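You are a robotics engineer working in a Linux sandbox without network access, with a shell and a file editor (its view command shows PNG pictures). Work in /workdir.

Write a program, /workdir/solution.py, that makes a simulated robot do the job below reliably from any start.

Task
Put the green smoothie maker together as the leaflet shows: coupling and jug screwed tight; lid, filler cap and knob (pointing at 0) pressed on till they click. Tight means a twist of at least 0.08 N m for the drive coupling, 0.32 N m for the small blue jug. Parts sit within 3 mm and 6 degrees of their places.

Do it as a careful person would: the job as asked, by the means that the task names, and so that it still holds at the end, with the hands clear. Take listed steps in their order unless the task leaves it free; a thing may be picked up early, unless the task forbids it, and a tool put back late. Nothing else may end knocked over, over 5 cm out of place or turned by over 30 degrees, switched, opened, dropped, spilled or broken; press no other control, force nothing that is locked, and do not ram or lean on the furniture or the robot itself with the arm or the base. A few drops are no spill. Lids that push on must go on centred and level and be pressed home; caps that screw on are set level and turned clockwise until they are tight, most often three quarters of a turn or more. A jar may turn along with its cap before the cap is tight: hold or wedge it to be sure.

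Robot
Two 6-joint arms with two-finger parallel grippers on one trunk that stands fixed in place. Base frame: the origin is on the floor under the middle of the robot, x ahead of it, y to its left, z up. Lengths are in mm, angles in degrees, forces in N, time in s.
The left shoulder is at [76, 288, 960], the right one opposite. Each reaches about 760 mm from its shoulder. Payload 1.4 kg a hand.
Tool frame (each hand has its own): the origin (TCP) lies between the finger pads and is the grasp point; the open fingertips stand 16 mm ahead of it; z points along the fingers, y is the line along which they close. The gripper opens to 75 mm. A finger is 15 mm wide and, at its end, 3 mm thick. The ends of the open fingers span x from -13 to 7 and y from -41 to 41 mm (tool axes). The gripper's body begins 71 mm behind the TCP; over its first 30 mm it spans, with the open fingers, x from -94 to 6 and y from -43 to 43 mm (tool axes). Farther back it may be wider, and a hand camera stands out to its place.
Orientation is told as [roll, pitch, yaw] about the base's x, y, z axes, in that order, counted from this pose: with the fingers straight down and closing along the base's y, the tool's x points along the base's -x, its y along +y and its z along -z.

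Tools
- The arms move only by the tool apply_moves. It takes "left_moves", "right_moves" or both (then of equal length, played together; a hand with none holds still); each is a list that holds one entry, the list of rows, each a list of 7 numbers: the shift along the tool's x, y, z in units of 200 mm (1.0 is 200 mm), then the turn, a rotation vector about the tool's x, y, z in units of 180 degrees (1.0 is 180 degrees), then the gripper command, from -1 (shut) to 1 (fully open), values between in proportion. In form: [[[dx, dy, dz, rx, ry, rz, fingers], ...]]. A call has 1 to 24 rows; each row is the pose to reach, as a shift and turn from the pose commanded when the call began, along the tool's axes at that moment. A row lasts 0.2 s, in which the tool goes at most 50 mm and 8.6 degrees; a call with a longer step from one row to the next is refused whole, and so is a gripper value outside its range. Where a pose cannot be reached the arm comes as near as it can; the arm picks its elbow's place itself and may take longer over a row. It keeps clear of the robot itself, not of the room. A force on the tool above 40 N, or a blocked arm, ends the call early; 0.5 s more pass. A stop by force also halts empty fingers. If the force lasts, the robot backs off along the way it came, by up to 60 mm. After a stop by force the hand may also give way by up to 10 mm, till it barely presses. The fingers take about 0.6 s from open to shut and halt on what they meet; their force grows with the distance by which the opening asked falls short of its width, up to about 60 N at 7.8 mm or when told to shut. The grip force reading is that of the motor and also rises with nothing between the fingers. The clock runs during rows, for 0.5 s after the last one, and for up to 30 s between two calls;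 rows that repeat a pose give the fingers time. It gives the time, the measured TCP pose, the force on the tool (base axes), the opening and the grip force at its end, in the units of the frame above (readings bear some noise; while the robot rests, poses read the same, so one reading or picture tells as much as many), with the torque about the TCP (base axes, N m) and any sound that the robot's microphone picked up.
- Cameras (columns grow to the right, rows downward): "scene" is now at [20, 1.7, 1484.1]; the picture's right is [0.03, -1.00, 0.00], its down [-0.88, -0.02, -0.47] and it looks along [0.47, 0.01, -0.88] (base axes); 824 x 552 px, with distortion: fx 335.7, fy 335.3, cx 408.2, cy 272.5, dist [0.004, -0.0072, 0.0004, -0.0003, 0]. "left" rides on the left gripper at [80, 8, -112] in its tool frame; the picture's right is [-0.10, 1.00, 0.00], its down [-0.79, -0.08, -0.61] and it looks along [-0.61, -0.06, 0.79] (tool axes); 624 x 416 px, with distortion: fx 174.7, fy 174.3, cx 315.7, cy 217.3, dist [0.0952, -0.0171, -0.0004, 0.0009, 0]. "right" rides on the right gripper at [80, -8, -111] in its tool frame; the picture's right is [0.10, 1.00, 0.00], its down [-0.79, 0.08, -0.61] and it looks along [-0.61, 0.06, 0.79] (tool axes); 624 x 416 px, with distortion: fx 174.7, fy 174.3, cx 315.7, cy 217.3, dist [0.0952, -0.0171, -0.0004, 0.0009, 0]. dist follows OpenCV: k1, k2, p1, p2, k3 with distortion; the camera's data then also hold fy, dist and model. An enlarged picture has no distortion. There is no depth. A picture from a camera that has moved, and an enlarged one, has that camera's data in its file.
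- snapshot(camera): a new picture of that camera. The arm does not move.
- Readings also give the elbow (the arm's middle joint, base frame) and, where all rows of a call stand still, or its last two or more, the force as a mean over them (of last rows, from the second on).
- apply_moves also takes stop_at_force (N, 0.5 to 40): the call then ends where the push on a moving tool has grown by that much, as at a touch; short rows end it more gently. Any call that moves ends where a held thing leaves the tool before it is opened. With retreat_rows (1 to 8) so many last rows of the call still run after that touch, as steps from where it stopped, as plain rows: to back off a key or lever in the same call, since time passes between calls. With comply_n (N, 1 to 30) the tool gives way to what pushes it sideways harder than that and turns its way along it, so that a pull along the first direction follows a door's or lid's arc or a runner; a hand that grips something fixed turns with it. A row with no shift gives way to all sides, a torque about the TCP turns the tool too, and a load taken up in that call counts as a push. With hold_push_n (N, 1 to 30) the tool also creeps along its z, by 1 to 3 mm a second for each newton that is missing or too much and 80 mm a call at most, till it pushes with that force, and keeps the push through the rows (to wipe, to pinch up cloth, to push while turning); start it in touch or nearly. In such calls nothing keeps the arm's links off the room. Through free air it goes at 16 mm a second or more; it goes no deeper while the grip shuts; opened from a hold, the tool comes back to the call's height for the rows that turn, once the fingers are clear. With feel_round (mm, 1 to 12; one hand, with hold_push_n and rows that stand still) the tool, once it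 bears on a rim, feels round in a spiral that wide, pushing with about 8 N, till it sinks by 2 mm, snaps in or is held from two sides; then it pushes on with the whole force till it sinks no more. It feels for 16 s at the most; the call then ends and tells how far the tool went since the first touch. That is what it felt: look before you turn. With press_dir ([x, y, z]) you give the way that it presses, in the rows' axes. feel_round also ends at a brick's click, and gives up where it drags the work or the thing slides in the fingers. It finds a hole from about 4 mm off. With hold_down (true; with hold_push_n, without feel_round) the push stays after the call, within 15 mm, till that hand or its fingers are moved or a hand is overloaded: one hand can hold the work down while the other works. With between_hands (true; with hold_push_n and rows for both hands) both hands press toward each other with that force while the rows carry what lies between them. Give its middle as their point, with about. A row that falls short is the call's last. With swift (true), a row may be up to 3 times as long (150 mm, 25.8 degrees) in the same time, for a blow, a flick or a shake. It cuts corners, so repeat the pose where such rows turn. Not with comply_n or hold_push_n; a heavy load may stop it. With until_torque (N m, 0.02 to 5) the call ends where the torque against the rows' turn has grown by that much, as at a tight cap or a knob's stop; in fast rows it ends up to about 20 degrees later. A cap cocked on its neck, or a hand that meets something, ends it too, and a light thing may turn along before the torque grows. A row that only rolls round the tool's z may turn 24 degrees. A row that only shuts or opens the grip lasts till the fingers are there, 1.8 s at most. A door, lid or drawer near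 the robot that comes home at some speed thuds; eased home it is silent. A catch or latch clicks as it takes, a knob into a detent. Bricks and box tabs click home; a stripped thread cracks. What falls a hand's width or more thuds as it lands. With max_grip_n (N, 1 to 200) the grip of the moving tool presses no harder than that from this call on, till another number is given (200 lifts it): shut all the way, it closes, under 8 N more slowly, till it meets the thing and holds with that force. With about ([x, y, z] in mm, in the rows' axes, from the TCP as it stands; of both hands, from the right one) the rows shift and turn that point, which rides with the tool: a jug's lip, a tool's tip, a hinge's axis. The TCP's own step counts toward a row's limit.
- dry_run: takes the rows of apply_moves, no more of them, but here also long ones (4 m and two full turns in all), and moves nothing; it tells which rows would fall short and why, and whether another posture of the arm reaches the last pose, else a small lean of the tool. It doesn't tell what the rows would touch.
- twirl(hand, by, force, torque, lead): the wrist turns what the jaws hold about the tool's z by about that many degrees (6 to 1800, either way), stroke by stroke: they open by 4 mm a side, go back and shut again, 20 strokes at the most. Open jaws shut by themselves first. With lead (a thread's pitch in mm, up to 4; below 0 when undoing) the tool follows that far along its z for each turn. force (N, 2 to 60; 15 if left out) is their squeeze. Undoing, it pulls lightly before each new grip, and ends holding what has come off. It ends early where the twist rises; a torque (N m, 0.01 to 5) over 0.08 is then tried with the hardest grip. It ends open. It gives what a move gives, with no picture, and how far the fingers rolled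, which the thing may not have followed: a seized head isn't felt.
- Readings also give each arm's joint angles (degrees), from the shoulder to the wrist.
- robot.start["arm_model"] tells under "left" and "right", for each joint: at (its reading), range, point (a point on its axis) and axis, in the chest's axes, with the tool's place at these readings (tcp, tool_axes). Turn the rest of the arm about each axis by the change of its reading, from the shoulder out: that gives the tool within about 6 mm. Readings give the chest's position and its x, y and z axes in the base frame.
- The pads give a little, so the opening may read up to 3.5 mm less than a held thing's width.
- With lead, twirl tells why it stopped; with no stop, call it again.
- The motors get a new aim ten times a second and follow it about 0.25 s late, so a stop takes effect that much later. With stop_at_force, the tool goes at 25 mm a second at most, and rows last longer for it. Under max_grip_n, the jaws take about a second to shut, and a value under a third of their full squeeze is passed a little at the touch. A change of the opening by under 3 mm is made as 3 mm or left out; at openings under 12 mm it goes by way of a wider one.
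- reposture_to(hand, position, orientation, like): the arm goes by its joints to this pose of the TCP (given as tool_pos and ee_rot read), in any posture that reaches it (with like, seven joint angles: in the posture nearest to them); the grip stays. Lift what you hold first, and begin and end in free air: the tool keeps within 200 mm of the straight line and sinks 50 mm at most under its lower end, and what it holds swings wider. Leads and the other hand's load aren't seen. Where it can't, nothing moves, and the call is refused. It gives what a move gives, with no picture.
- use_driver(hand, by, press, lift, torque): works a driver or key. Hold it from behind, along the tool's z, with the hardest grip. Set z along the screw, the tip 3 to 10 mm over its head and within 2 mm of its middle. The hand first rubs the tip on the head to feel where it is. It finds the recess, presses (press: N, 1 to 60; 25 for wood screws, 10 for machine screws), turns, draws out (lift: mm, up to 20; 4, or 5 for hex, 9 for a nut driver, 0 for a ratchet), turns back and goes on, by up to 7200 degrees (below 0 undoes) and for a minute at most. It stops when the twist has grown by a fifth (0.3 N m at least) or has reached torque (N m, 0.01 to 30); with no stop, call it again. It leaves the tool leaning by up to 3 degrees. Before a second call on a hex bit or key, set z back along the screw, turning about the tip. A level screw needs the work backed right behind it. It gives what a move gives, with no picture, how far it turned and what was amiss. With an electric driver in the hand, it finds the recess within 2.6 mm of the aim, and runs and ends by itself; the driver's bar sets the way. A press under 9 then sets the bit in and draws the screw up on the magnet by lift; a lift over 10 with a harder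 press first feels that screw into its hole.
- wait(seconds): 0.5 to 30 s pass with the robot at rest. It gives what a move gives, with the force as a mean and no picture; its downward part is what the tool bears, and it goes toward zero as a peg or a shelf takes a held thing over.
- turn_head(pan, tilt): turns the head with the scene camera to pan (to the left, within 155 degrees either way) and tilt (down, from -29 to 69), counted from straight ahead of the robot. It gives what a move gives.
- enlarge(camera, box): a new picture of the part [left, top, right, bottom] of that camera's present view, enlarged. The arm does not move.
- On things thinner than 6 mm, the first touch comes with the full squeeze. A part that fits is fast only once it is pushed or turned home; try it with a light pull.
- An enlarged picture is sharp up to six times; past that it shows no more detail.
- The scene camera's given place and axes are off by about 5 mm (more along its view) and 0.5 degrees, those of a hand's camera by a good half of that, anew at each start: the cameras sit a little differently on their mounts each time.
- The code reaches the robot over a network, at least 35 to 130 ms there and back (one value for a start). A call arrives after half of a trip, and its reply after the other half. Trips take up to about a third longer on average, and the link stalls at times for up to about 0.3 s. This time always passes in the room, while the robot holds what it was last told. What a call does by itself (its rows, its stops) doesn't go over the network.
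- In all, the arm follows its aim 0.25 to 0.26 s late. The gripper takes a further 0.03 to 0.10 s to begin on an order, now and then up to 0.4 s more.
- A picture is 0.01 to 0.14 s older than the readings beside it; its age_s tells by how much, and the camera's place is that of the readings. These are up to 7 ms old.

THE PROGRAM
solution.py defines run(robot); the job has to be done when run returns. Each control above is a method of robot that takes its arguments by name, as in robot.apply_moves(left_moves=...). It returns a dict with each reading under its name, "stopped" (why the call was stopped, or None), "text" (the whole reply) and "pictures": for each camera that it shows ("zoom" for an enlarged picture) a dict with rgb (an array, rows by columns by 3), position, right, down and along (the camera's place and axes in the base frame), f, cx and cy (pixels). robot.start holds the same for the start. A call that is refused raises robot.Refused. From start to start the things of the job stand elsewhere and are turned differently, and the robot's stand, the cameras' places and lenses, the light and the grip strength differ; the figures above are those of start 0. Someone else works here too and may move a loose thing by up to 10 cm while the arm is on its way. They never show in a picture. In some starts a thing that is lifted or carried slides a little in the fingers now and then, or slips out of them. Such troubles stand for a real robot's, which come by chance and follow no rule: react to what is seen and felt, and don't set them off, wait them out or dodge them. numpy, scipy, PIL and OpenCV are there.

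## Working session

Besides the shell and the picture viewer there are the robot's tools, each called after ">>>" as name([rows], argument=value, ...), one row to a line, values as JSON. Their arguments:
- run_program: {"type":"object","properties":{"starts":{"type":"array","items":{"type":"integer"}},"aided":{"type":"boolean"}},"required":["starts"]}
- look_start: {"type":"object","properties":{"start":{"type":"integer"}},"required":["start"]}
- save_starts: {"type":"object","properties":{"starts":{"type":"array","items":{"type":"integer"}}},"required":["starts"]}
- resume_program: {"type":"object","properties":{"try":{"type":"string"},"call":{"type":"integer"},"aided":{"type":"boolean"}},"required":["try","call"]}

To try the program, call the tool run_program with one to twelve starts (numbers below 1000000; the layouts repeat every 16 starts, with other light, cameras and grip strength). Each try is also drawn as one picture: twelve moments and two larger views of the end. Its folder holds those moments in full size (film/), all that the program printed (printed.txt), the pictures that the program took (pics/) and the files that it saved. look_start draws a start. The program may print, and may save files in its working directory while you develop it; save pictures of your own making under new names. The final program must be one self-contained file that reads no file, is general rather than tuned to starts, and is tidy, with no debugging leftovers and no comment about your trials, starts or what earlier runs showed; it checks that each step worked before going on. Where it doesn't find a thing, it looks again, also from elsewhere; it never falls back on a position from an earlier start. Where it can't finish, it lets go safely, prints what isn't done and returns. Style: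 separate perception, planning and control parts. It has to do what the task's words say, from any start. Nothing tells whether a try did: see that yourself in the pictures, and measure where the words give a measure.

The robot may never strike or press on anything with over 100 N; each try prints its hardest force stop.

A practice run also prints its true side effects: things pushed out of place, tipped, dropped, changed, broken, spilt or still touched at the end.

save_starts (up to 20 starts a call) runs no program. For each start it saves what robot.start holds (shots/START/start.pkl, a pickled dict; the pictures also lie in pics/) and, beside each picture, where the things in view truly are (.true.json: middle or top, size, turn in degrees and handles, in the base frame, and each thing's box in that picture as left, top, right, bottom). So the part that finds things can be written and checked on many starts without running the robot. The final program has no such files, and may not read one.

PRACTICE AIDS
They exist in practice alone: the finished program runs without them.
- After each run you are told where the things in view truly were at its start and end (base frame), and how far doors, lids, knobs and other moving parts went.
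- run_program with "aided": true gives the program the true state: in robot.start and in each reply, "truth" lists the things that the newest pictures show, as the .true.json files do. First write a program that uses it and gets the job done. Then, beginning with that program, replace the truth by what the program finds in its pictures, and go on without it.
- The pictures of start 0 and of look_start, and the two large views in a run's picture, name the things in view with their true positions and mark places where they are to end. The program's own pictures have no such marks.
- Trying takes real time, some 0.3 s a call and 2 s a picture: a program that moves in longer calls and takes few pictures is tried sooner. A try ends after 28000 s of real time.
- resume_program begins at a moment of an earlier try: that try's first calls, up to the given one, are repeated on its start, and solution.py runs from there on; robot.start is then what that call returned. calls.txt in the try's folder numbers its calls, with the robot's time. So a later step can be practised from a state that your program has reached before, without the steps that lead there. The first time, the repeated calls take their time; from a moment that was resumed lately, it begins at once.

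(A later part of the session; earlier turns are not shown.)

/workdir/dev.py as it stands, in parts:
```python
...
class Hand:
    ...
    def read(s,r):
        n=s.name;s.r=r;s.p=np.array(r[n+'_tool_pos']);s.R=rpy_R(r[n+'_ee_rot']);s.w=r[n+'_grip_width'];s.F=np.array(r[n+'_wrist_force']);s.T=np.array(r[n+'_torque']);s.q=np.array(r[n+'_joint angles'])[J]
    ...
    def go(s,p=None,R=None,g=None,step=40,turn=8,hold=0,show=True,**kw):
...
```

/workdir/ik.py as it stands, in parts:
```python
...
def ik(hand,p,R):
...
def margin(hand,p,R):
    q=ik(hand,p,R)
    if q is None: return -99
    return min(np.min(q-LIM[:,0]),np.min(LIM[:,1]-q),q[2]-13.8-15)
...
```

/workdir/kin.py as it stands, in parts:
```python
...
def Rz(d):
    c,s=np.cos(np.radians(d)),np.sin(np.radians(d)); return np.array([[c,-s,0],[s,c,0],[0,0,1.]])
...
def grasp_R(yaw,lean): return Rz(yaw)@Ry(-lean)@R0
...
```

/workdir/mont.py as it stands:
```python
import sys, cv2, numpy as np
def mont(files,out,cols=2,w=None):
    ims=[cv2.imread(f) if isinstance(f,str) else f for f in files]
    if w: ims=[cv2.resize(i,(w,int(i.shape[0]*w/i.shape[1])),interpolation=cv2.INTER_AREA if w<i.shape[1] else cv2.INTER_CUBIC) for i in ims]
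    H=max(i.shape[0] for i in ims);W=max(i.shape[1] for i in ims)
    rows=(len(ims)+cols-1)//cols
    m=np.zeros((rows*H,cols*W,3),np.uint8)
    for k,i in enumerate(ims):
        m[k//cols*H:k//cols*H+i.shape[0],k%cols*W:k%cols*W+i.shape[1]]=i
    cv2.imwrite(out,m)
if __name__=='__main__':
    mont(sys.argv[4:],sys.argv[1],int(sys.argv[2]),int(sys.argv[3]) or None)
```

>>> run_program(starts=[1], aided=true)

```text
start 1: the program ran to its end; ended at 8 s after 12 calls; force stops 0; side effects: none; picture: runs/004_start1/film.png
truly, at the start (base frame, mm): green motor base middle [609.0, -7.0, 792.0], turned -86.0 degrees; jug foot middle [592.0, 282.0, 760.0], turned 75.0 degrees; sealing ring middle [575.0, 179.0, 754.0], turned -87.0 degrees; speed knob middle [454.0, 260.0, 753.0], turned -32.0 degrees; drive coupling middle [480.0, 173.0, 750.0], turned -87.0 degrees; small blue jug middle [614.0, -336.0, 819.0], turned 96.0 degrees; small black lid middle [510.0, -213.0, 759.0], turned -84.0 degrees; yellow filler cap middle [503.0, -378.0, 758.0], turned -84.0 degrees; baking tray middle [563.0, -285.0, 746.0], turned -84.0 degrees; baking tray middle [531.0, 236.0, 746.0], turned -87.0 degrees
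truly, at the end (base frame, mm): green motor base middle [609.0, -7.0, 792.0], turned -86.0 degrees; jug foot middle [592.0, 282.0, 760.0], turned 75.0 degrees; sealing ring middle [575.0, 179.0, 754.0], turned -87.0 degrees; speed knob middle [454.0, 260.0, 753.0], turned -32.0 degrees; drive coupling middle [480.0, 173.0, 750.0], turned -87.0 degrees; small blue jug middle [614.0, -336.0, 819.0], turned 96.0 degrees; small black lid middle [510.0, -213.0, 759.0], turned -84.0 degrees; yellow filler cap middle [503.0, -378.0, 758.0], turned -84.0 degrees; baking tray middle [531.0, 236.0, 746.0], turned -87.0 degrees; baking tray middle [563.0, -285.0, 746.0], turned -84.0 degrees
 'truth', 'pictures']
right t 5.8 cmd [ 350. -150. 1060.] err [ 0.2 -3.5  3.4] [-0.17 -0.26 -0.72] F [1.3 0.  0.5] T [-0.03  0.05 -0.03] w 75.0 0.1 stop None real 2.6 []
2.5750465393066406 taken ['stopped', 'text', 'taken', 'truth', 'pictures']
0.9254531860351562 2.12 times; it has an f, cx and cy of its own ['stopped', 'text', '2.12 times; it has an f, cx and cy of its own', 'truth', 'pictures']
left t 7.6 cmd [ 400.   60. 1000.] err [-2.6  3.4 -1.9] [ 0.36  0.4  -0.25] F [-0.9  0.9 -0.1] T [0.05 0.04 0.01] w 0.0 39.4 stop None real 1.3 []
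{'stopped': None, 'text': 'left hand would fall short: row 1 (row 1: the arm is stretched; short by 4.0 mm and 0.0 degrees; no clear posture reaches the last pose from here; it does with the tool turned by [0.0, -30.0, 0.0] degrees about the base axes)', 'left hand would fall short': 'row 1 (row 1: the arm is stretched; short by 4.0 mm and 0.0 degrees; no clear posture reaches the last pose from here; it does with the tool turned by [0.0, -30.0, 0.0] degrees about the base axes)', 'truth': [{'name': 'green motor base', 'centre': [609.0, -7.0, 792.0], 'size': [128.0, 199.0, 104.0], 'yaw': -86.0, 'tilt': 0, 'foot_top_z': [740.0, 844.0]}, {'name': 'jug foot', 'centre': [592.0, 282.0, 760.0], 'size': [90.0, 70.0, 32.0], 'yaw': 75.0, 'tilt': 0, 'foot_top_z': [744.0, 776.0]}, {'name': 'sealing ring', 'centre': [575.0, 179.0, 754.0], 'size': [59.0, 59.0, 4.0], 'yaw': -87.0, 'tilt': 0, 'foot_top_z': [752.0, 756.0]}, {'name': 'speed knob', 'centre': [454.0, 260.0, 753.0], 'size': [32.0, 32.0, 18.0], 'yaw': -32.0, 'tilt': 0, 'foot_top_z': [744.0, 762.0]}, {'name': 'drive coupling', 'centre': [480.0, 173.0, 750.0], 'size': [30.0, 30.0, 12.0], 'yaw': -87.0, 'tilt': 0, 'foot_top_z': [744.0, 756.0]}, {'name': 'small blue jug', 'centre': [614.0, -336.0, 819.0], 'size': [154.0, 111.0, 150.0], 'yaw': 96.0, 'tilt': 0, 'foot_top_z': [744.0, 894.0]}, {'name': 'small black lid', 'centre': [510.0, -213.0, 759.0], 'size': [116.0, 116.0, 30.0], 'yaw': -84.0, 'tilt': 0, 'foot_top_z': [744.0, 774.0]}, {'name': 'yellow filler cap', 'centre': [503.0, -378.0, 758.0], 'size': [44.0, 44.0, 28.0], 'yaw': -84.0, 'tilt': 0, 'foot_top_z': [744.0, 772.0]}, {'name': 'baking tray', 'centre': [531.0, 236.0, 746.0], 'size': [300.0, 240.0, 12.0], 'yaw': -87.0, 'tilt': 0, 'foot_top_z': [740.0, 752.0]}, {'name':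 'baking tray', 'centre': [563.0, -285.0, 746.0], 'size': [300.0, 240.0, 12.0], 'yaw': -84.0, 'tilt': 0, 'foot_top_z': [740.0, 752.0]}], 'pictures': {}}
```

```bash
cd /workdir; head -c 1800 runs/004_start1/printed.txt; P=runs/004_start1/pics; ls $P; python3 mont.py pics/a.png 2 0 $P/003*.png $P/004*.png $P/005*.png $P/006*.png $P/007*.png $P/010*.png
```

```text
left t 2.8 cmd [ 400.   60. 1000.] err [-3.8  5.  -2.4] [ 0.43  0.9  -0.38] F [-0.5  2.2  0. ] T [ 0.04  0.09 -0.03] w 75.0 0.1 stop None real 2.5 []
time: 2.8
left_tool_pos: [396.2, 65.0, 997.6]
left_ee_rot: [0.6, -44.1, -0.8]
left_wrist_force: [-0.5, 2.2, 0.0]
left_torque: [0.04, 0.09, -0.03]
left_grip_width: 75.0
left_gripper_force: 0.1
left_joint angles: [43.0, 6.7, 0.0, 100.3, 37.8, 118.4, 33.3]
left_elbow: [97.1, 265.1, 1221.8]
right_tool_pos: [268.6, -452.6, 987.9]
right_ee_rot: [-0.9, 0.3, -0.1]
right_wrist_force: [0.8, -0.1, 0.8]
right_torque: [0.02, 0.04, -0.02]
right_grip_width: 75.0
right_gripper_force: 0.1
right_joint angles: [-30.6, 4.8, 0.0, 97.9, 77.1, 90.9, -30.5]
right_elbow: [96.0, -321.1, 1223.0]
left joints allow a turn about the tool's z of: [160.0, -80.0]
chest position: [0.1, -0.1, 960.1]
chest axes: [[1.0, 0.0, 0.0], [0.0, 1.0, 0.0], [0.0, 0.0, 1.0]]
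head pan, tilt: [-9.6, 56.1]
['stopped', 'text', 'time', 'left_tool_pos', 'left_ee_rot', 'left_wrist_force', 'left_torque', 'left_grip_width', 'left_gripper_force', 'left_joint angles', 'left_elbow', 'right_tool_pos', 'right_ee_rot', 'right_wrist_force', 'right_torque', 'right_grip_width', 'right_gripper_force', 'right_joint angles', 'right_elbow', "left joints allow a turn about the tool's z of", 'chest position', 'chest axes', 'head pan, tilt', 'truth', 'pictures']
right t 5.8 cmd [ 350. -150. 1060.] err [ 0.2 -3.5  3.4] [-0.17 -0.26 -0.72] F [1.3 0.  0.5] T [-0.03  0.05 -0.03] w 75.0 0.1 stop None real 2.6 []
2.5750465393066406 taken ['stopped', 'text', 'taken', 'truth', 'pictures']
0.9254531860351562 2.12 times; it has an f, cx and cy of its own ['stopped', 'text', '2.12 times; it has an f, cx and cy of its own', 'truth', 'pictures']
left t 7.6 cmd [ 400.   60. 1000.] err [-2.6  3.4 -1.9] [ 0.36000_left.json
000_left.png
000_right.json
000_right.png
000_scene.json
000_scene.png
004_right.json
004_right.png
005_zoom.json
005_zoom.png
006_scene.json
006_scene.png
007_left.json
007_left.png
008_zoom.json
008_zoom.png
010_left.json
010_left.png
011_zoom.json
011_zoom.png
012_zoom.json
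012_zoom.png[ WARN:0@0.012] global loadsave.cpp:275 findDecoder imread_('runs/004_start1/pics/003*.png'): can't open/read file: check file path/integrity
Traceback (most recent call last):
  File "/workdir/mont.py", line 12, in <module>
    mont(sys.argv[4:],sys.argv[1],int(sys.argv[2]),int(sys.argv[3]) or None)
    ~~~~^^^^^^^^^^^^^^^^^^^^^^^^^^^^^^^^^^^^^^^^^^^^^^^^^^^^^^^^^^^^^^^^^^^^
  File "/workdir/mont.py", line 5, in mont
    H=max(i.shape[0] for i in ims);W=max(i.shape[1] for i in ims)
  File "/workdir/mont.py", line 5, in <genexpr>
    H=max(i.shape[0] for i in ims);W=max(i.shape[1] for i in ims)
          ^^^^^^^
AttributeError: 'NoneType' object has no attribute 'shape'
```

View /workdir/pics/a.png

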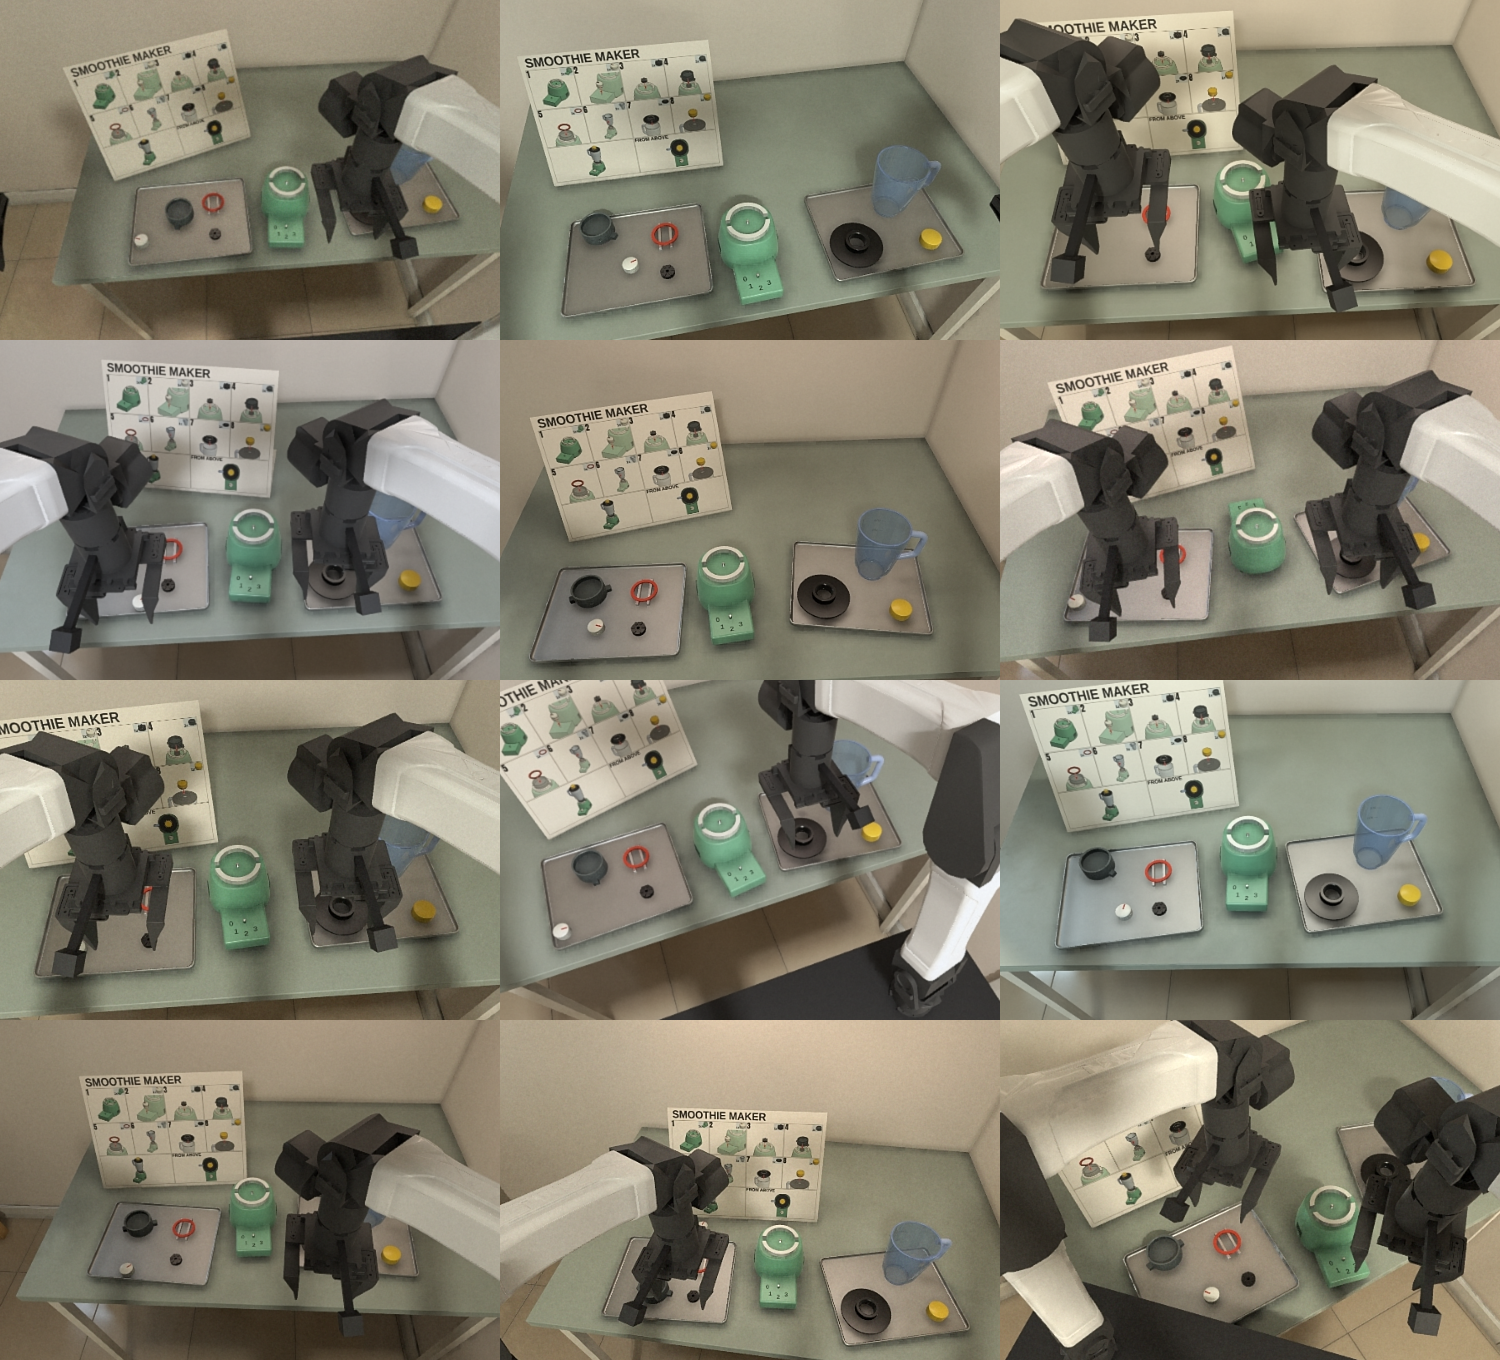

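```bash
cd /workdir; P=runs/004_start1/pics; python3 mont.py pics/a.png 2 700 $P/004*.png $P/006*.png $P/007*.png $P/010*.png
```

```text
(no output)
```

View /workdir/pics/a.png

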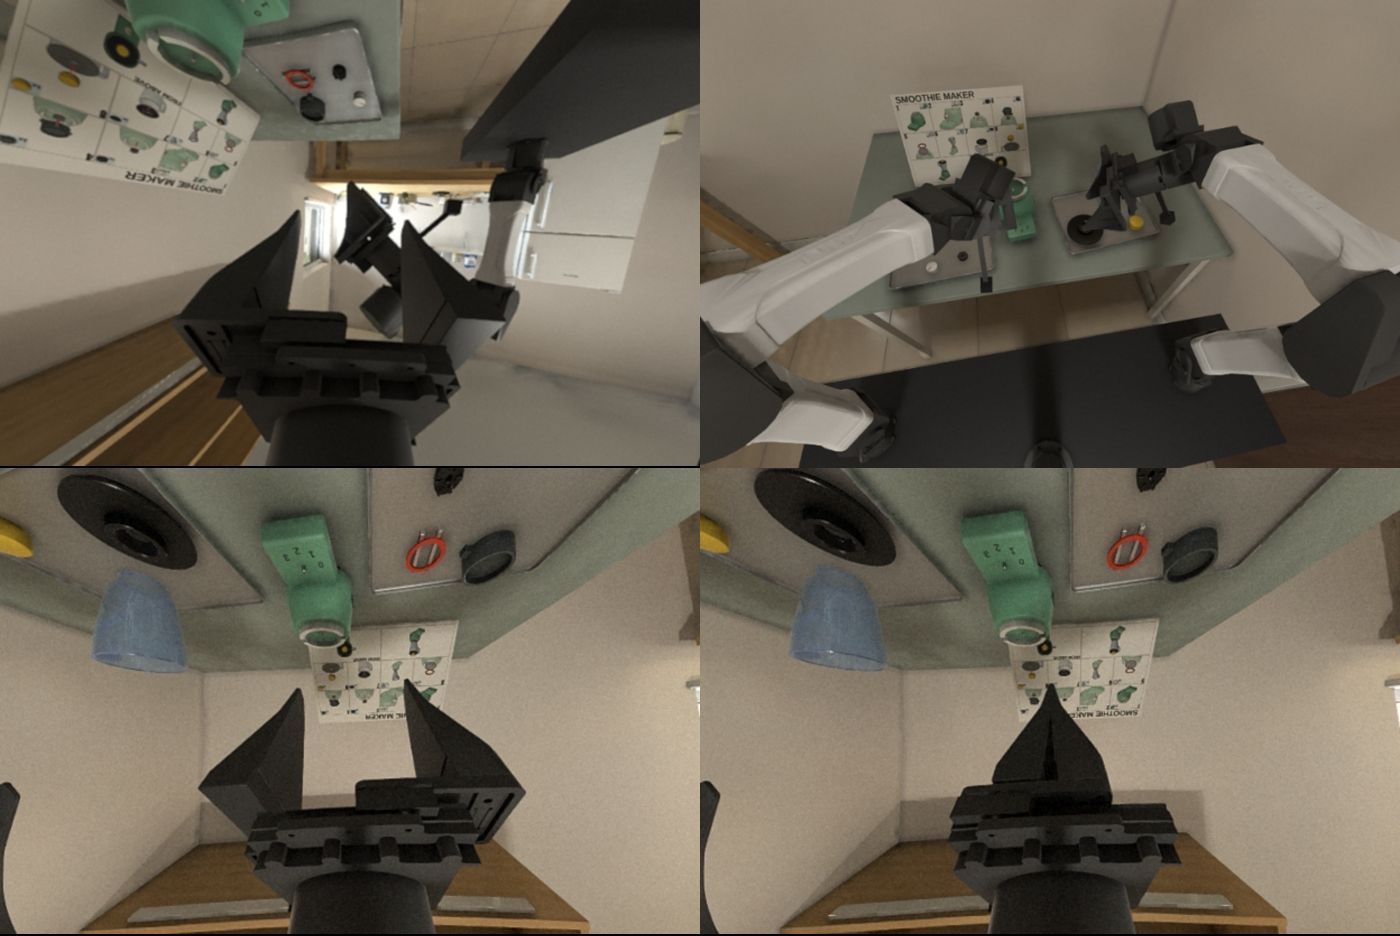

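```bash
cd /workdir; P=runs/004_start1/pics; python3 - <<'E'
import cv2,json,numpy as np
from mont import mont
P='runs/004_start1/pics/'
a=cv2.imread(P+'012_zoom.png');print(a.shape,open(P+'012_zoom.json').read())
a=((a/255.)**0.6*255).astype(np.uint8)
b=cv2.imread(P+'008_zoom.png');b=((b/255.)**0.6*255).astype(np.uint8);print(b.shape)
mont([a,b],'pics/a.png',2,800)
E
```

```text
(414, 624, 3) {"position": [321.7, -287.7, 1050.3], "right": [-0.9711, 0.2213, -0.0898], "down": [-0.1157, -0.1071, 0.9875], "along": [0.209, 0.9693, 0.1297], "f": 370.7, "cx": 313.7, "cy": 386.8, "age_s": 0.027}
(414, 624, 3)
```

View /workdir/pics/a.png

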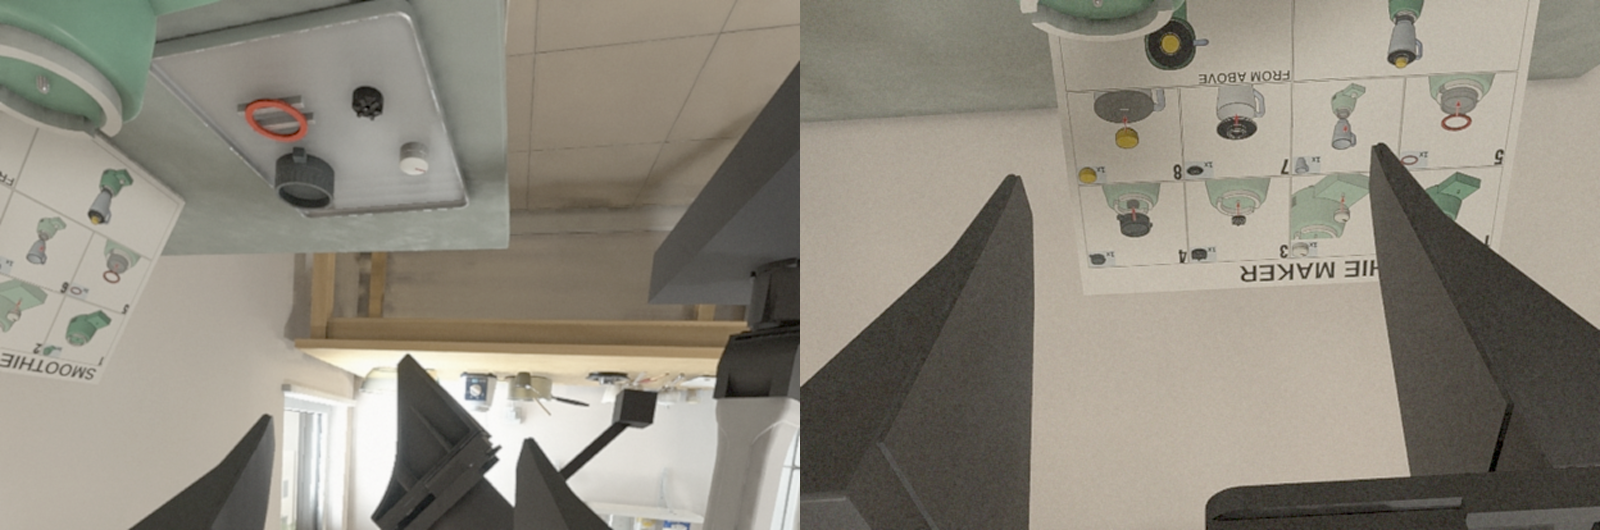

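```bash
cd /workdir; cat >> dev.py <<'E'

CAM={'left':(np.array([80,8,-112.]),np.array([[-0.10,1,0],[-0.79,-0.08,-0.61],[-0.61,-0.06,0.79]]).T),'right':(np.array([80,-8,-111.]),np.array([[0.10,1,0],[-0.79,0.08,-0.61],[-0.61,0.06,0.79]]).T)}
def box_for(hand,pt,half):
    c,Rc=CAM[hand.name];C=hand.p+hand.R@c;Rw=hand.R@Rc
    v=Rw.T@(np.array(pt)-C);x,y=v[:2]/v[2];r2=x*x+y*y;d=1+0.0952*r2-0.0171*r2*r2
    u,w=315.7+174.7*x*d,217.3+174.3*y*d;h=max(35,half*174.7/v[2])
    h=min(h,207)
    u=np.clip(u,1.5*h,624-1.5*h);w=np.clip(w,h,416-h)
    return [int(u-1.5*h),int(w-h),int(u+1.5*h),int(w+h)]
def truth(r,name):
    for t in r['truth']:
        if name in t['name']: return t
E
cat > solution.py <<'E'
import sys; sys.path.insert(0,'/workdir')
from dev import *
def run(robot):
    L=Hand(robot,'left');Rr=Hand(robot,'right');S=robot.start
    log=[]
    def view(H,pt,half,yaw,lean,dist,elev):
        R=grasp_R(yaw,lean);c,Rc=CAM[H.name]
        d=Rz(yaw)@np.array([np.cos(np.radians(elev)),0,-np.sin(np.radians(elev))])
        p=np.array(pt)-d*dist-R@c
        m=margin(H.name,p,R)
        print('view',pt,yaw,lean,p,m)
        if m<0: return
        H.go([H.cp[0],H.cp[1],max(H.cp[2],930)],show=False) if H.cp[2]<925 and np.linalg.norm(p-H.cp)>80 else None
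        H.go(p,R,hold=1)
        r=robot.enlarge(camera=H.name,box=box_for(H,pt,half));log.append((H.r,r))
    T=lambda n:np.array(truth(S,n)['centre'])
    view(L,T('knob'),35,-10,20,150,60)
    view(L,T('coupling'),35,-20,20,150,60)
    view(L,T('ring'),50,-15,35,190,65)
    view(L,T('foot'),60,0,35,200,65)
    view(L,T('foot'),60,0,50,200,30)
    view(L,[549,0,780],60,-30,40,200,65)
    view(L,[549,0,780],70,-30,55,200,30)
    view(L,[547,-6,835],70,-30,40,180,75)
    view(L,[547,-6,835],70,-30,55,200,40)
    view(L,[547,-6,800],120,-60,55,220,30)
    L.go([300,400,1000],grasp_R(0,20))
    view(Rr,T('cap'),40,0,20,150,60)
    view(Rr,T('cap'),40,0,55,150,20)
    view(Rr,T('lid'),70,20,30,200,65)
    view(Rr,T('lid'),70,20,60,200,15)
    view(Rr,T('jug') if 0 else T('blue'),110,0,70,260,15)
    view(Rr,T('blue'),100,0,40,260,65)
    view(Rr,[547,-6,800],120,60,55,220,20)
    pickle.dump(log,open('log.pkl','wb'))
E
```

```text
(no output)
```

>>> run_program(starts=[6], aided=true)

```text
start 6: the program ran to its end; ended at 42 s after 41 calls; force stops 0; side effects: none; picture: runs/005_start6/film.png
truly, at the start (base frame, mm): green motor base middle [512.0, -16.0, 792.0], turned -74.0 degrees; jug foot middle [569.0, 348.0, 760.0], turned 132.0 degrees; sealing ring middle [528.0, 180.0, 754.0], turned -90.0 degrees; speed knob middle [423.0, 336.0, 753.0], turned 1.0 degrees; drive coupling middle [433.0, 180.0, 750.0], turned -90.0 degrees; small blue jug middle [498.0, -355.0, 819.0], turned 90.0 degrees; small black lid middle [408.0, -221.0, 759.0], turned -90.0 degrees; yellow filler cap middle [383.0, -384.0, 758.0], turned -90.0 degrees; baking tray middle [488.0, 240.0, 746.0], turned -90.0 degrees; baking tray middle [453.0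, -299.0, 746.0], turned -90.0 degrees
truly, at the end (base frame, mm): green motor base middle [512.0, -16.0, 792.0], turned -74.0 degrees; jug foot middle [569.0, 348.0, 760.0], turned 132.0 degrees; sealing ring middle [528.0, 180.0, 754.0], turned -90.0 degrees; speed knob middle [423.0, 336.0, 753.0], turned 1.0 degrees; drive coupling middle [433.0, 180.0, 750.0], turned -90.0 degrees; small blue jug middle [517.0, -378.0, 819.0], turned 90.0 degrees; small black lid middle [408.0, -221.0, 759.0], turned -90.0 degrees; yellow filler cap middle [383.0, -384.0, 758.0], turned -90.0 degrees; baking tray middle [453.0, -299.0, 746.0], turned -90.0 degrees; baking tray middle [488.0, 240.0, 746.0], turned -90.0 degrees; leaflet middle [793.0, 206.0, 873.0], turned -86.0 degrees
49, 0, 780] -30 55 [514.19  10.86 881.29] 69.57568190531593
left t 17.5 cmd [514.19  10.86 881.29] err [-3.09  2.84  0.91] [ 0.15  0.26 -0.1 ] F [-1.2  1.5  0.4] T [-0.03 -0.01 -0.03] w 75.0 0.1 stop None real 2.0 []
view [547, -6, 835] -30 40 [618.07 -56.27 974.49] -99
view [547, -6, 835] -30 55 [529.51  -5.14 964.85] 59.94862175064962
left t 19.7 cmd [529.51  -5.14 964.85] err [-0.21  2.64  4.85] [-0.35 -0.61 -0.3 ] F [-1.9  1.3  0.3] T [-0.03 -0.02 -0.02] w 75.0 0.0 stop None real 1.0 []
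view [547, -6, 800] -60 55 [513.62  35.81 911.29] 58.37886540445669
left t 21.3 cmd [513.62  35.81 911.29] err [ 2.58 -3.21 12.61] [-0.67 -1.67  0.45] F [-0.8 -0.1  0.6] T [-0.04 -0.02  0.02] w 75.0 0.1 stop None real 1.0 []
left t 24.1 cmd [ 300.  400. 1000.] err [ 0.2 -2.6 -2.8] [-0.28 -0.    0.1 ] F [-1.  -1.  -1.9] T [ 0.02 -0.03  0.  ] w 75.0 0.1 stop None real 1.7 []
view [ 383. -384.  758.] 0 20 [ 421.14 -376.    810.96] 58.518947255713925
right t 26.9 cmd [ 421.14 -376.    810.96] err [4.56 8.2  8.04] [ 1.22 -1.89  0.96] F [-3.7  1.2  5.9] T [ 0.13 -0.4   0.11] w 75.0 0.0 stop None real 2.8 []
view [ 383. -384.  758.] 0 55 [ 378.86 -376.    811.17] 13.649607568037936
right t 28.7 cmd [ 378.86 -376.    811.17] err [ 2.34 -0.6   2.33] [-0.51 -0.1   0.06] F [-0.2 -0.5  1.3] T [0.   0.05 0.  ] w 75.0 0.1 stop None real 1.7 []
view [ 408. -221.  759.] 20 30 [ 443.09 -199.71  884.13] 61.349955962709345
right t 31.7 cmd [ 443.09 -199.71  884.13] err [-1.19 -0.69  1.47] [ 0.25 -0.44  0.15] F [-1.6 -1.4  0. ] T [ 0.01 -0.02  0.02] w 75.0 0.0 stop None real 1.8 []
view [ 408. -221.  759.] 20 60 [ 351.65 -233.    824.55] 2.9451209685282436
right t 34.4 cmd [ 351.65 -233.    824.55] err [0.55 0.9  1.75] [-0.  -0.  -0.2] F [-0.3  0.   1.8] T [-0.03  0.02 -0.03] w 75.0 0.1 stop None real 1.0 []
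view [ 498. -355.  819.] 0 70 [ 378.53 -347.    923.5 ] 10.009388656308602
right t 37.0 cmd [ 378.53 -347.    923.5 ] err [1.47 0.2  3.  ] [-0.55 -0.01 -0.  ] F [ 0.4 -0.1  0.2] T [-0.02  0.02 -0.02] w 75.0 0.1 stop None real 1.6 []
view [ 498. -355.  819.] 0 40 [ 520.75 -347.   1021.03] 47.133326892920046
right t 39.5 cmd [ 520.75 -347.   1021.03] err [-3.05 -1.4   2.77] [ 0.15 -0.5  -0.17] F [-2.2  0.2 -1.8] T [ 0.03 -0.03  0.02] w 75.0 0.1 stop None real 1.3 []
view [547, -6, 800] 60 55 [505.11 -62.55 877.11] 56.18193863861153
right t 42.0 cmd [505.11 -62.55 877.11] err [-3.31 -4.65 -1.61] [-0.62  0.91 -0.75] F [-0.2 -0.7  1. ] T [-0.02  0.04 -0.02] w 75.0 0.1 stop None real 1.7 []
```

```bash
cd /workdir; P=runs/005_start6/pics; ls runs/005_start6 $P | grep -v json | tr '\n' ' '; python3 - <<'E'
import cv2,glob
from mont import mont
f=sorted(glob.glob('runs/005_start6/pics/*zoom.png'))
ims=[cv2.rotate(cv2.imread(x),cv2.ROTATE_180) for x in f]
mont(ims[:9],'pics/a.png',3,600);mont(ims[9:],'pics/b.png',3,600)
E
```

```text
runs/005_start6: calls.txt film film.png log.pkl pics printed.txt solution.py  runs/005_start6/pics: 000_left.png 000_right.png 000_scene.png 002_zoom.png 006_zoom.png 009_zoom.png 013_zoom.png 016_zoom.png 020_zoom.png 023_zoom.png 025_zoom.png 029_zoom.png 031_zoom.png 035_zoom.png 038_zoom.png 042_zoom.png 045_zoom.png 048_zoom.png 
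```

View /workdir/pics/a.png

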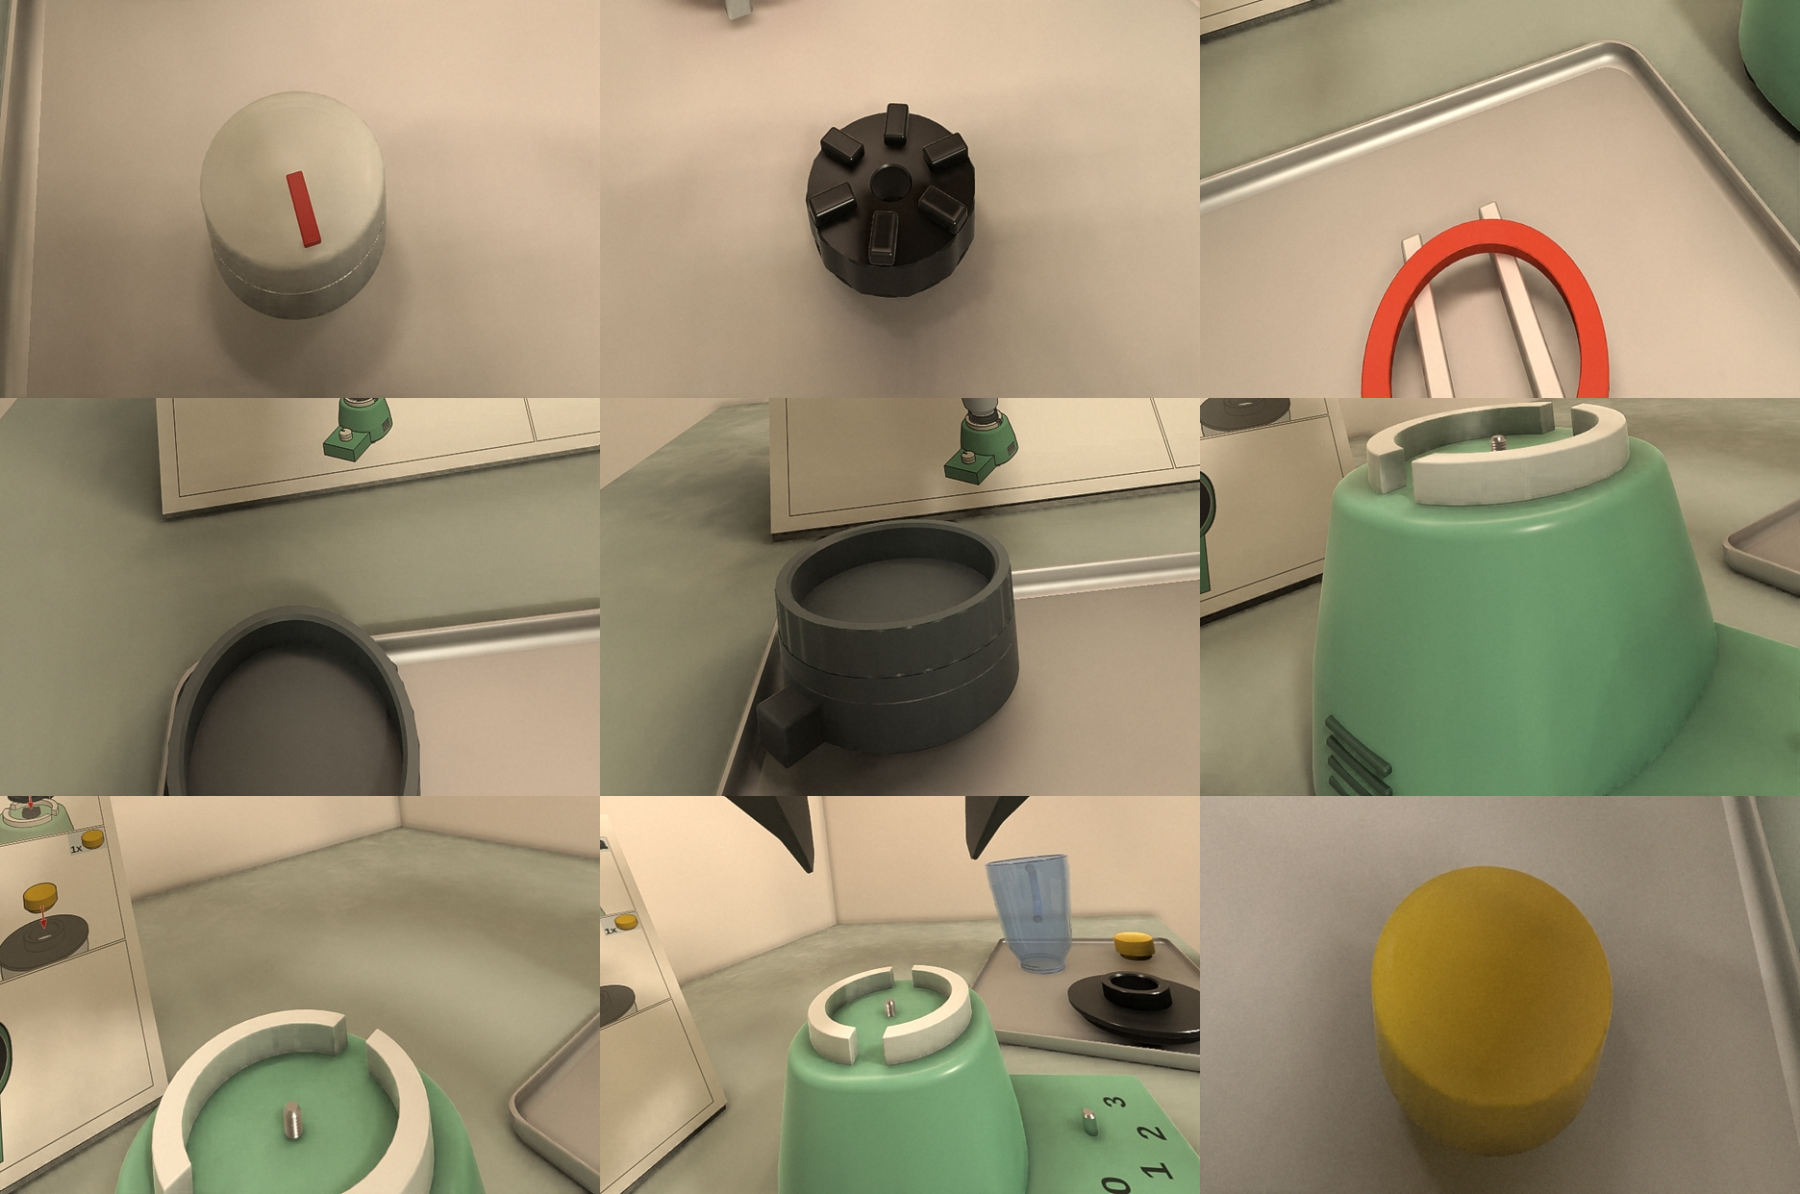

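View /workdir/pics/b.png

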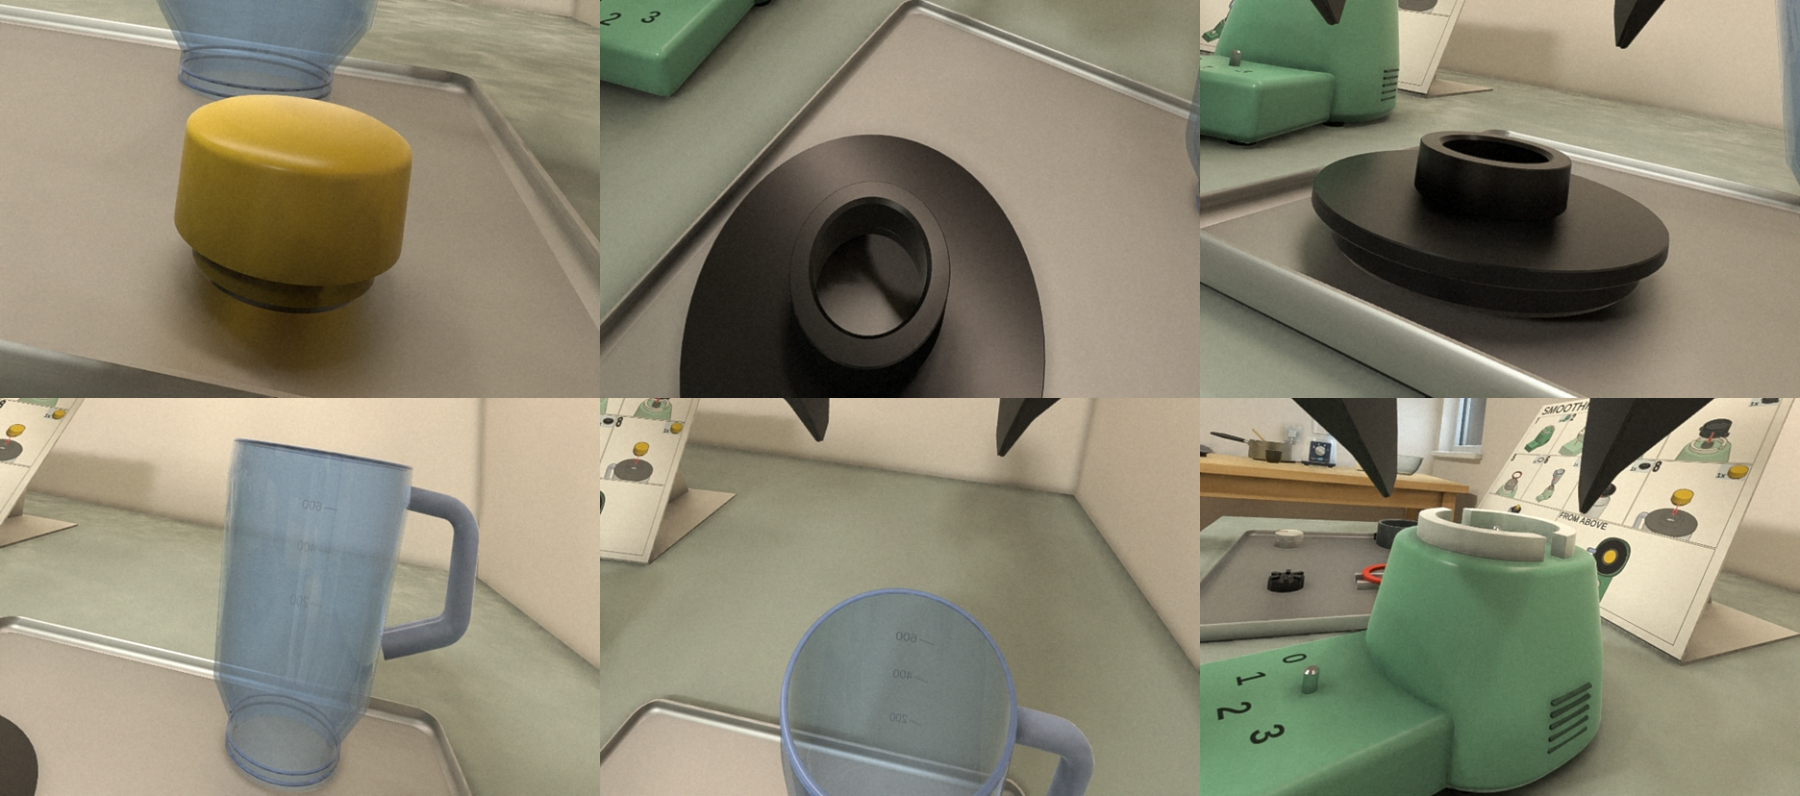

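```bash
cd /workdir
mkdir -p src; cat > src/a_head.py <<'E'
"""Puts the smoothie maker together in the leaflet's order.

Lengths are in mm and angles in degrees. The file has these parts: geometry,
part models, perception, planning, control and the job's steps.
"""
import cv2
import numpy as np
from scipy.spatial.transform import Rotation

# =============================================================================
# Geometry
# =============================================================================

UP = np.array([0.0, 0.0, 1.0])
TOOL_DOWN = np.diag([-1.0, 1.0, -1.0])


def unit(v):
    v = np.asarray(v, float)
    return v / (np.linalg.norm(v, axis=-1, keepdims=True) + 1e-12)


def wrap(angle, period=360.0):
    return (angle + period / 2) % period - period / 2


def rot(vector):
    return Rotation.from_rotvec(np.radians(np.asarray(vector, float))).as_matrix()


def rot_vector(matrix):
    return np.degrees(Rotation.from_matrix(matrix).as_rotvec())


def rot_z(angle):
    c, s = np.cos(np.radians(angle)), np.sin(np.radians(angle))
    return np.array([[c, -s, 0], [s, c, 0], [0, 0, 1.0]])


def rot_between(a, b):
    axis = np.cross(a, b)
    return rot(unit(axis) * np.degrees(np.arctan2(np.linalg.norm(axis), np.dot(a, b))))


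def heading(angle):
    return rot_z(angle)[:, 0]


def bearing(v):
    return np.degrees(np.arctan2(v[1], v[0]))


class Pose:
    """A rigid transform."""

    def __init__(self, p=(0, 0, 0), R=None):
        self.p = np.array(p, float)
        self.R = np.eye(3) if R is None else np.array(R, float)

    def __matmul__(self, other):
        if isinstance(other, Pose):
            return Pose(self.p + self.R @ other.p, self.R @ other.R)
        return np.asarray(other, float) @ self.R.T + self.p

    @property
    def inv(self):
        return Pose(-self.R.T @ self.p, self.R.T)

    @property
    def yaw(self):
        return bearing(rot_between(self.R[:, 2], UP) @ self.R[:, 0])

    @property
    def tilt(self):
        return np.degrees(np.arccos(np.clip(self.R[2, 2], -1, 1)))

    def shifted(self, by):
        return Pose(self.p + by, self.R)

    def raised(self, by):
        return self.shifted(UP * by)

    def turned(self, vector, about):
        R = rot(vector)
        return Pose(about + R @ (self.p - about), R @ self.R)

    def toward(self, other, share):
        turn = rot(share * rot_vector(other.R @ self.R.T))
        return Pose(self.p + share * (other.p - self.p), turn @ self.R)

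    def gap(self, other):
        """Distance and angle to another pose."""
        return np.linalg.norm(other.p - self.p), np.linalg.norm(rot_vector(other.R @ self.R.T))


def upright(p, yaw=0.0):
    return Pose(p, rot_z(yaw))

E
cat > vis0.py <<'E'
exec(open('/workdir/src/a_head.py').read())
import json
class View:
    def __init__(s,pic):
        s.rgb=pic['rgb'];s.f=pic['f'];s.c=np.array([pic['cx'],pic['cy']])
        s.pose=Pose(pic['position'],Rotation.from_matrix(np.array([pic['right'],pic['down'],pic['along']]).T).as_matrix())
    def project(s,P):
        q=s.pose.inv@P;return q[...,:2]/q[...,2:]*s.f+s.c
    def ray(s,uv):
        uv=np.asarray(uv,float);d=np.concatenate([(uv-s.c)/s.f,np.ones(uv.shape[:-1]+(1,))],-1);return unit(d@s.pose.R.T)
    def on_plane(s,uv,z):
        d=s.ray(uv);return s.pose.p+d*((z-s.pose.p[2])/d[...,2:])
def load(path):
    d=json.load(open(path[:-4]+'.json'));d['rgb']=cv2.imread(path)[...,::-1].copy();return d
E
python3 - <<'E'
exec(open('/workdir/vis0.py').read())
np.set_printoptions(precision=1,suppress=True)
v=View(load('runs/003_start1/pics/007_zoom.png'))
o=np.array([824,0])
B=upright([609,-7,740],-176).inv
for n,uv,z in [('collar L',(1107,137),844),('collar R',(1313,137),844),('far',(1212,56),844),('near',(1212,207),844),('spindle',(1212,151),832),('shaft',(1262,395),775),('0',(1204,404),775),('1',(1229,434),775),('2',(1274,439),775),('3',(1313,417),775),('FL',(1185,490),775),('FR',(1380,453),775),('BL',(1152,345),775),('BR',(1342,310),775),('FLb',(1190,521),745),('FRb',(1379,484),745)]:
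    print(n,B@v.on_plane(np.array(uv)-o,z))
import pickle
s=pickle.load(open('shots/0/start.pkl','rb'));v=View(s['pictures']['scene'])
for z in (880,900,919): print(z,v.on_plane([[127,513],[691,532],[160,358],[640,370],[232,425],[588,435]],z))
s=pickle.load(open('shots/1/start.pkl','rb'));v=View(s['pictures']['scene'])
print(v.on_plane([[146,375],[627,298],[205,158],[522,125]],740))
E
```

```text
collar L [-25.8 -38.  104. ]
collar R [ -5.4  46.2 104. ]
far [-61.8  13.  104. ]
near [ 22.6  -1.7 104. ]
spindle [-18.6   4.3  92. ]
shaft [71.   4.6 35. ]
0 [ 69.8 -20.2  35. ]
1 [ 87.5 -12.6  35. ]
2 [94.4  5.3 35. ]
3 [87.3 23.4 35. ]
FL [110.7 -35.1  35. ]
FR [111.8  47.   35. ]
BL [ 33.7 -36.8  35. ]
BR [34.4 47.  35. ]
FLb [106.9 -35.7   5. ]
FRb [107.6  46.5   5. ]
880 [[ -70.9  414.5  880. ]
 [ -72.3 -409.2  880. ]
 [ 156.4  450.9  880. ]
 [ 157.2 -404.2  880. ]
 [  50.7  291.8  880. ]
 [  50.8 -289.1  880. ]]
900 [[ -67.9  400.8  900. ]
 [ -69.3 -395.6  900. ]
 [ 151.9  436.1  900. ]
 [ 152.6 -390.8  900. ]
 [  49.7  282.2  900. ]
 [  49.8 -279.4  900. ]]
919 [[ -65.   387.8  919. ]
 [ -66.4 -382.7  919. ]
 [ 147.6  421.9  919. ]
 [ 148.3 -378.   919. ]
 [  48.8  273.1  919. ]
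 [  48.8 -270.3  919. ]]
[[ 350.9  523.7  740. ]
 [ 353.4 -633.6  740. ]
 [1115.3  519.7  740. ]
 [1118.2 -636.8  740. ]]
```

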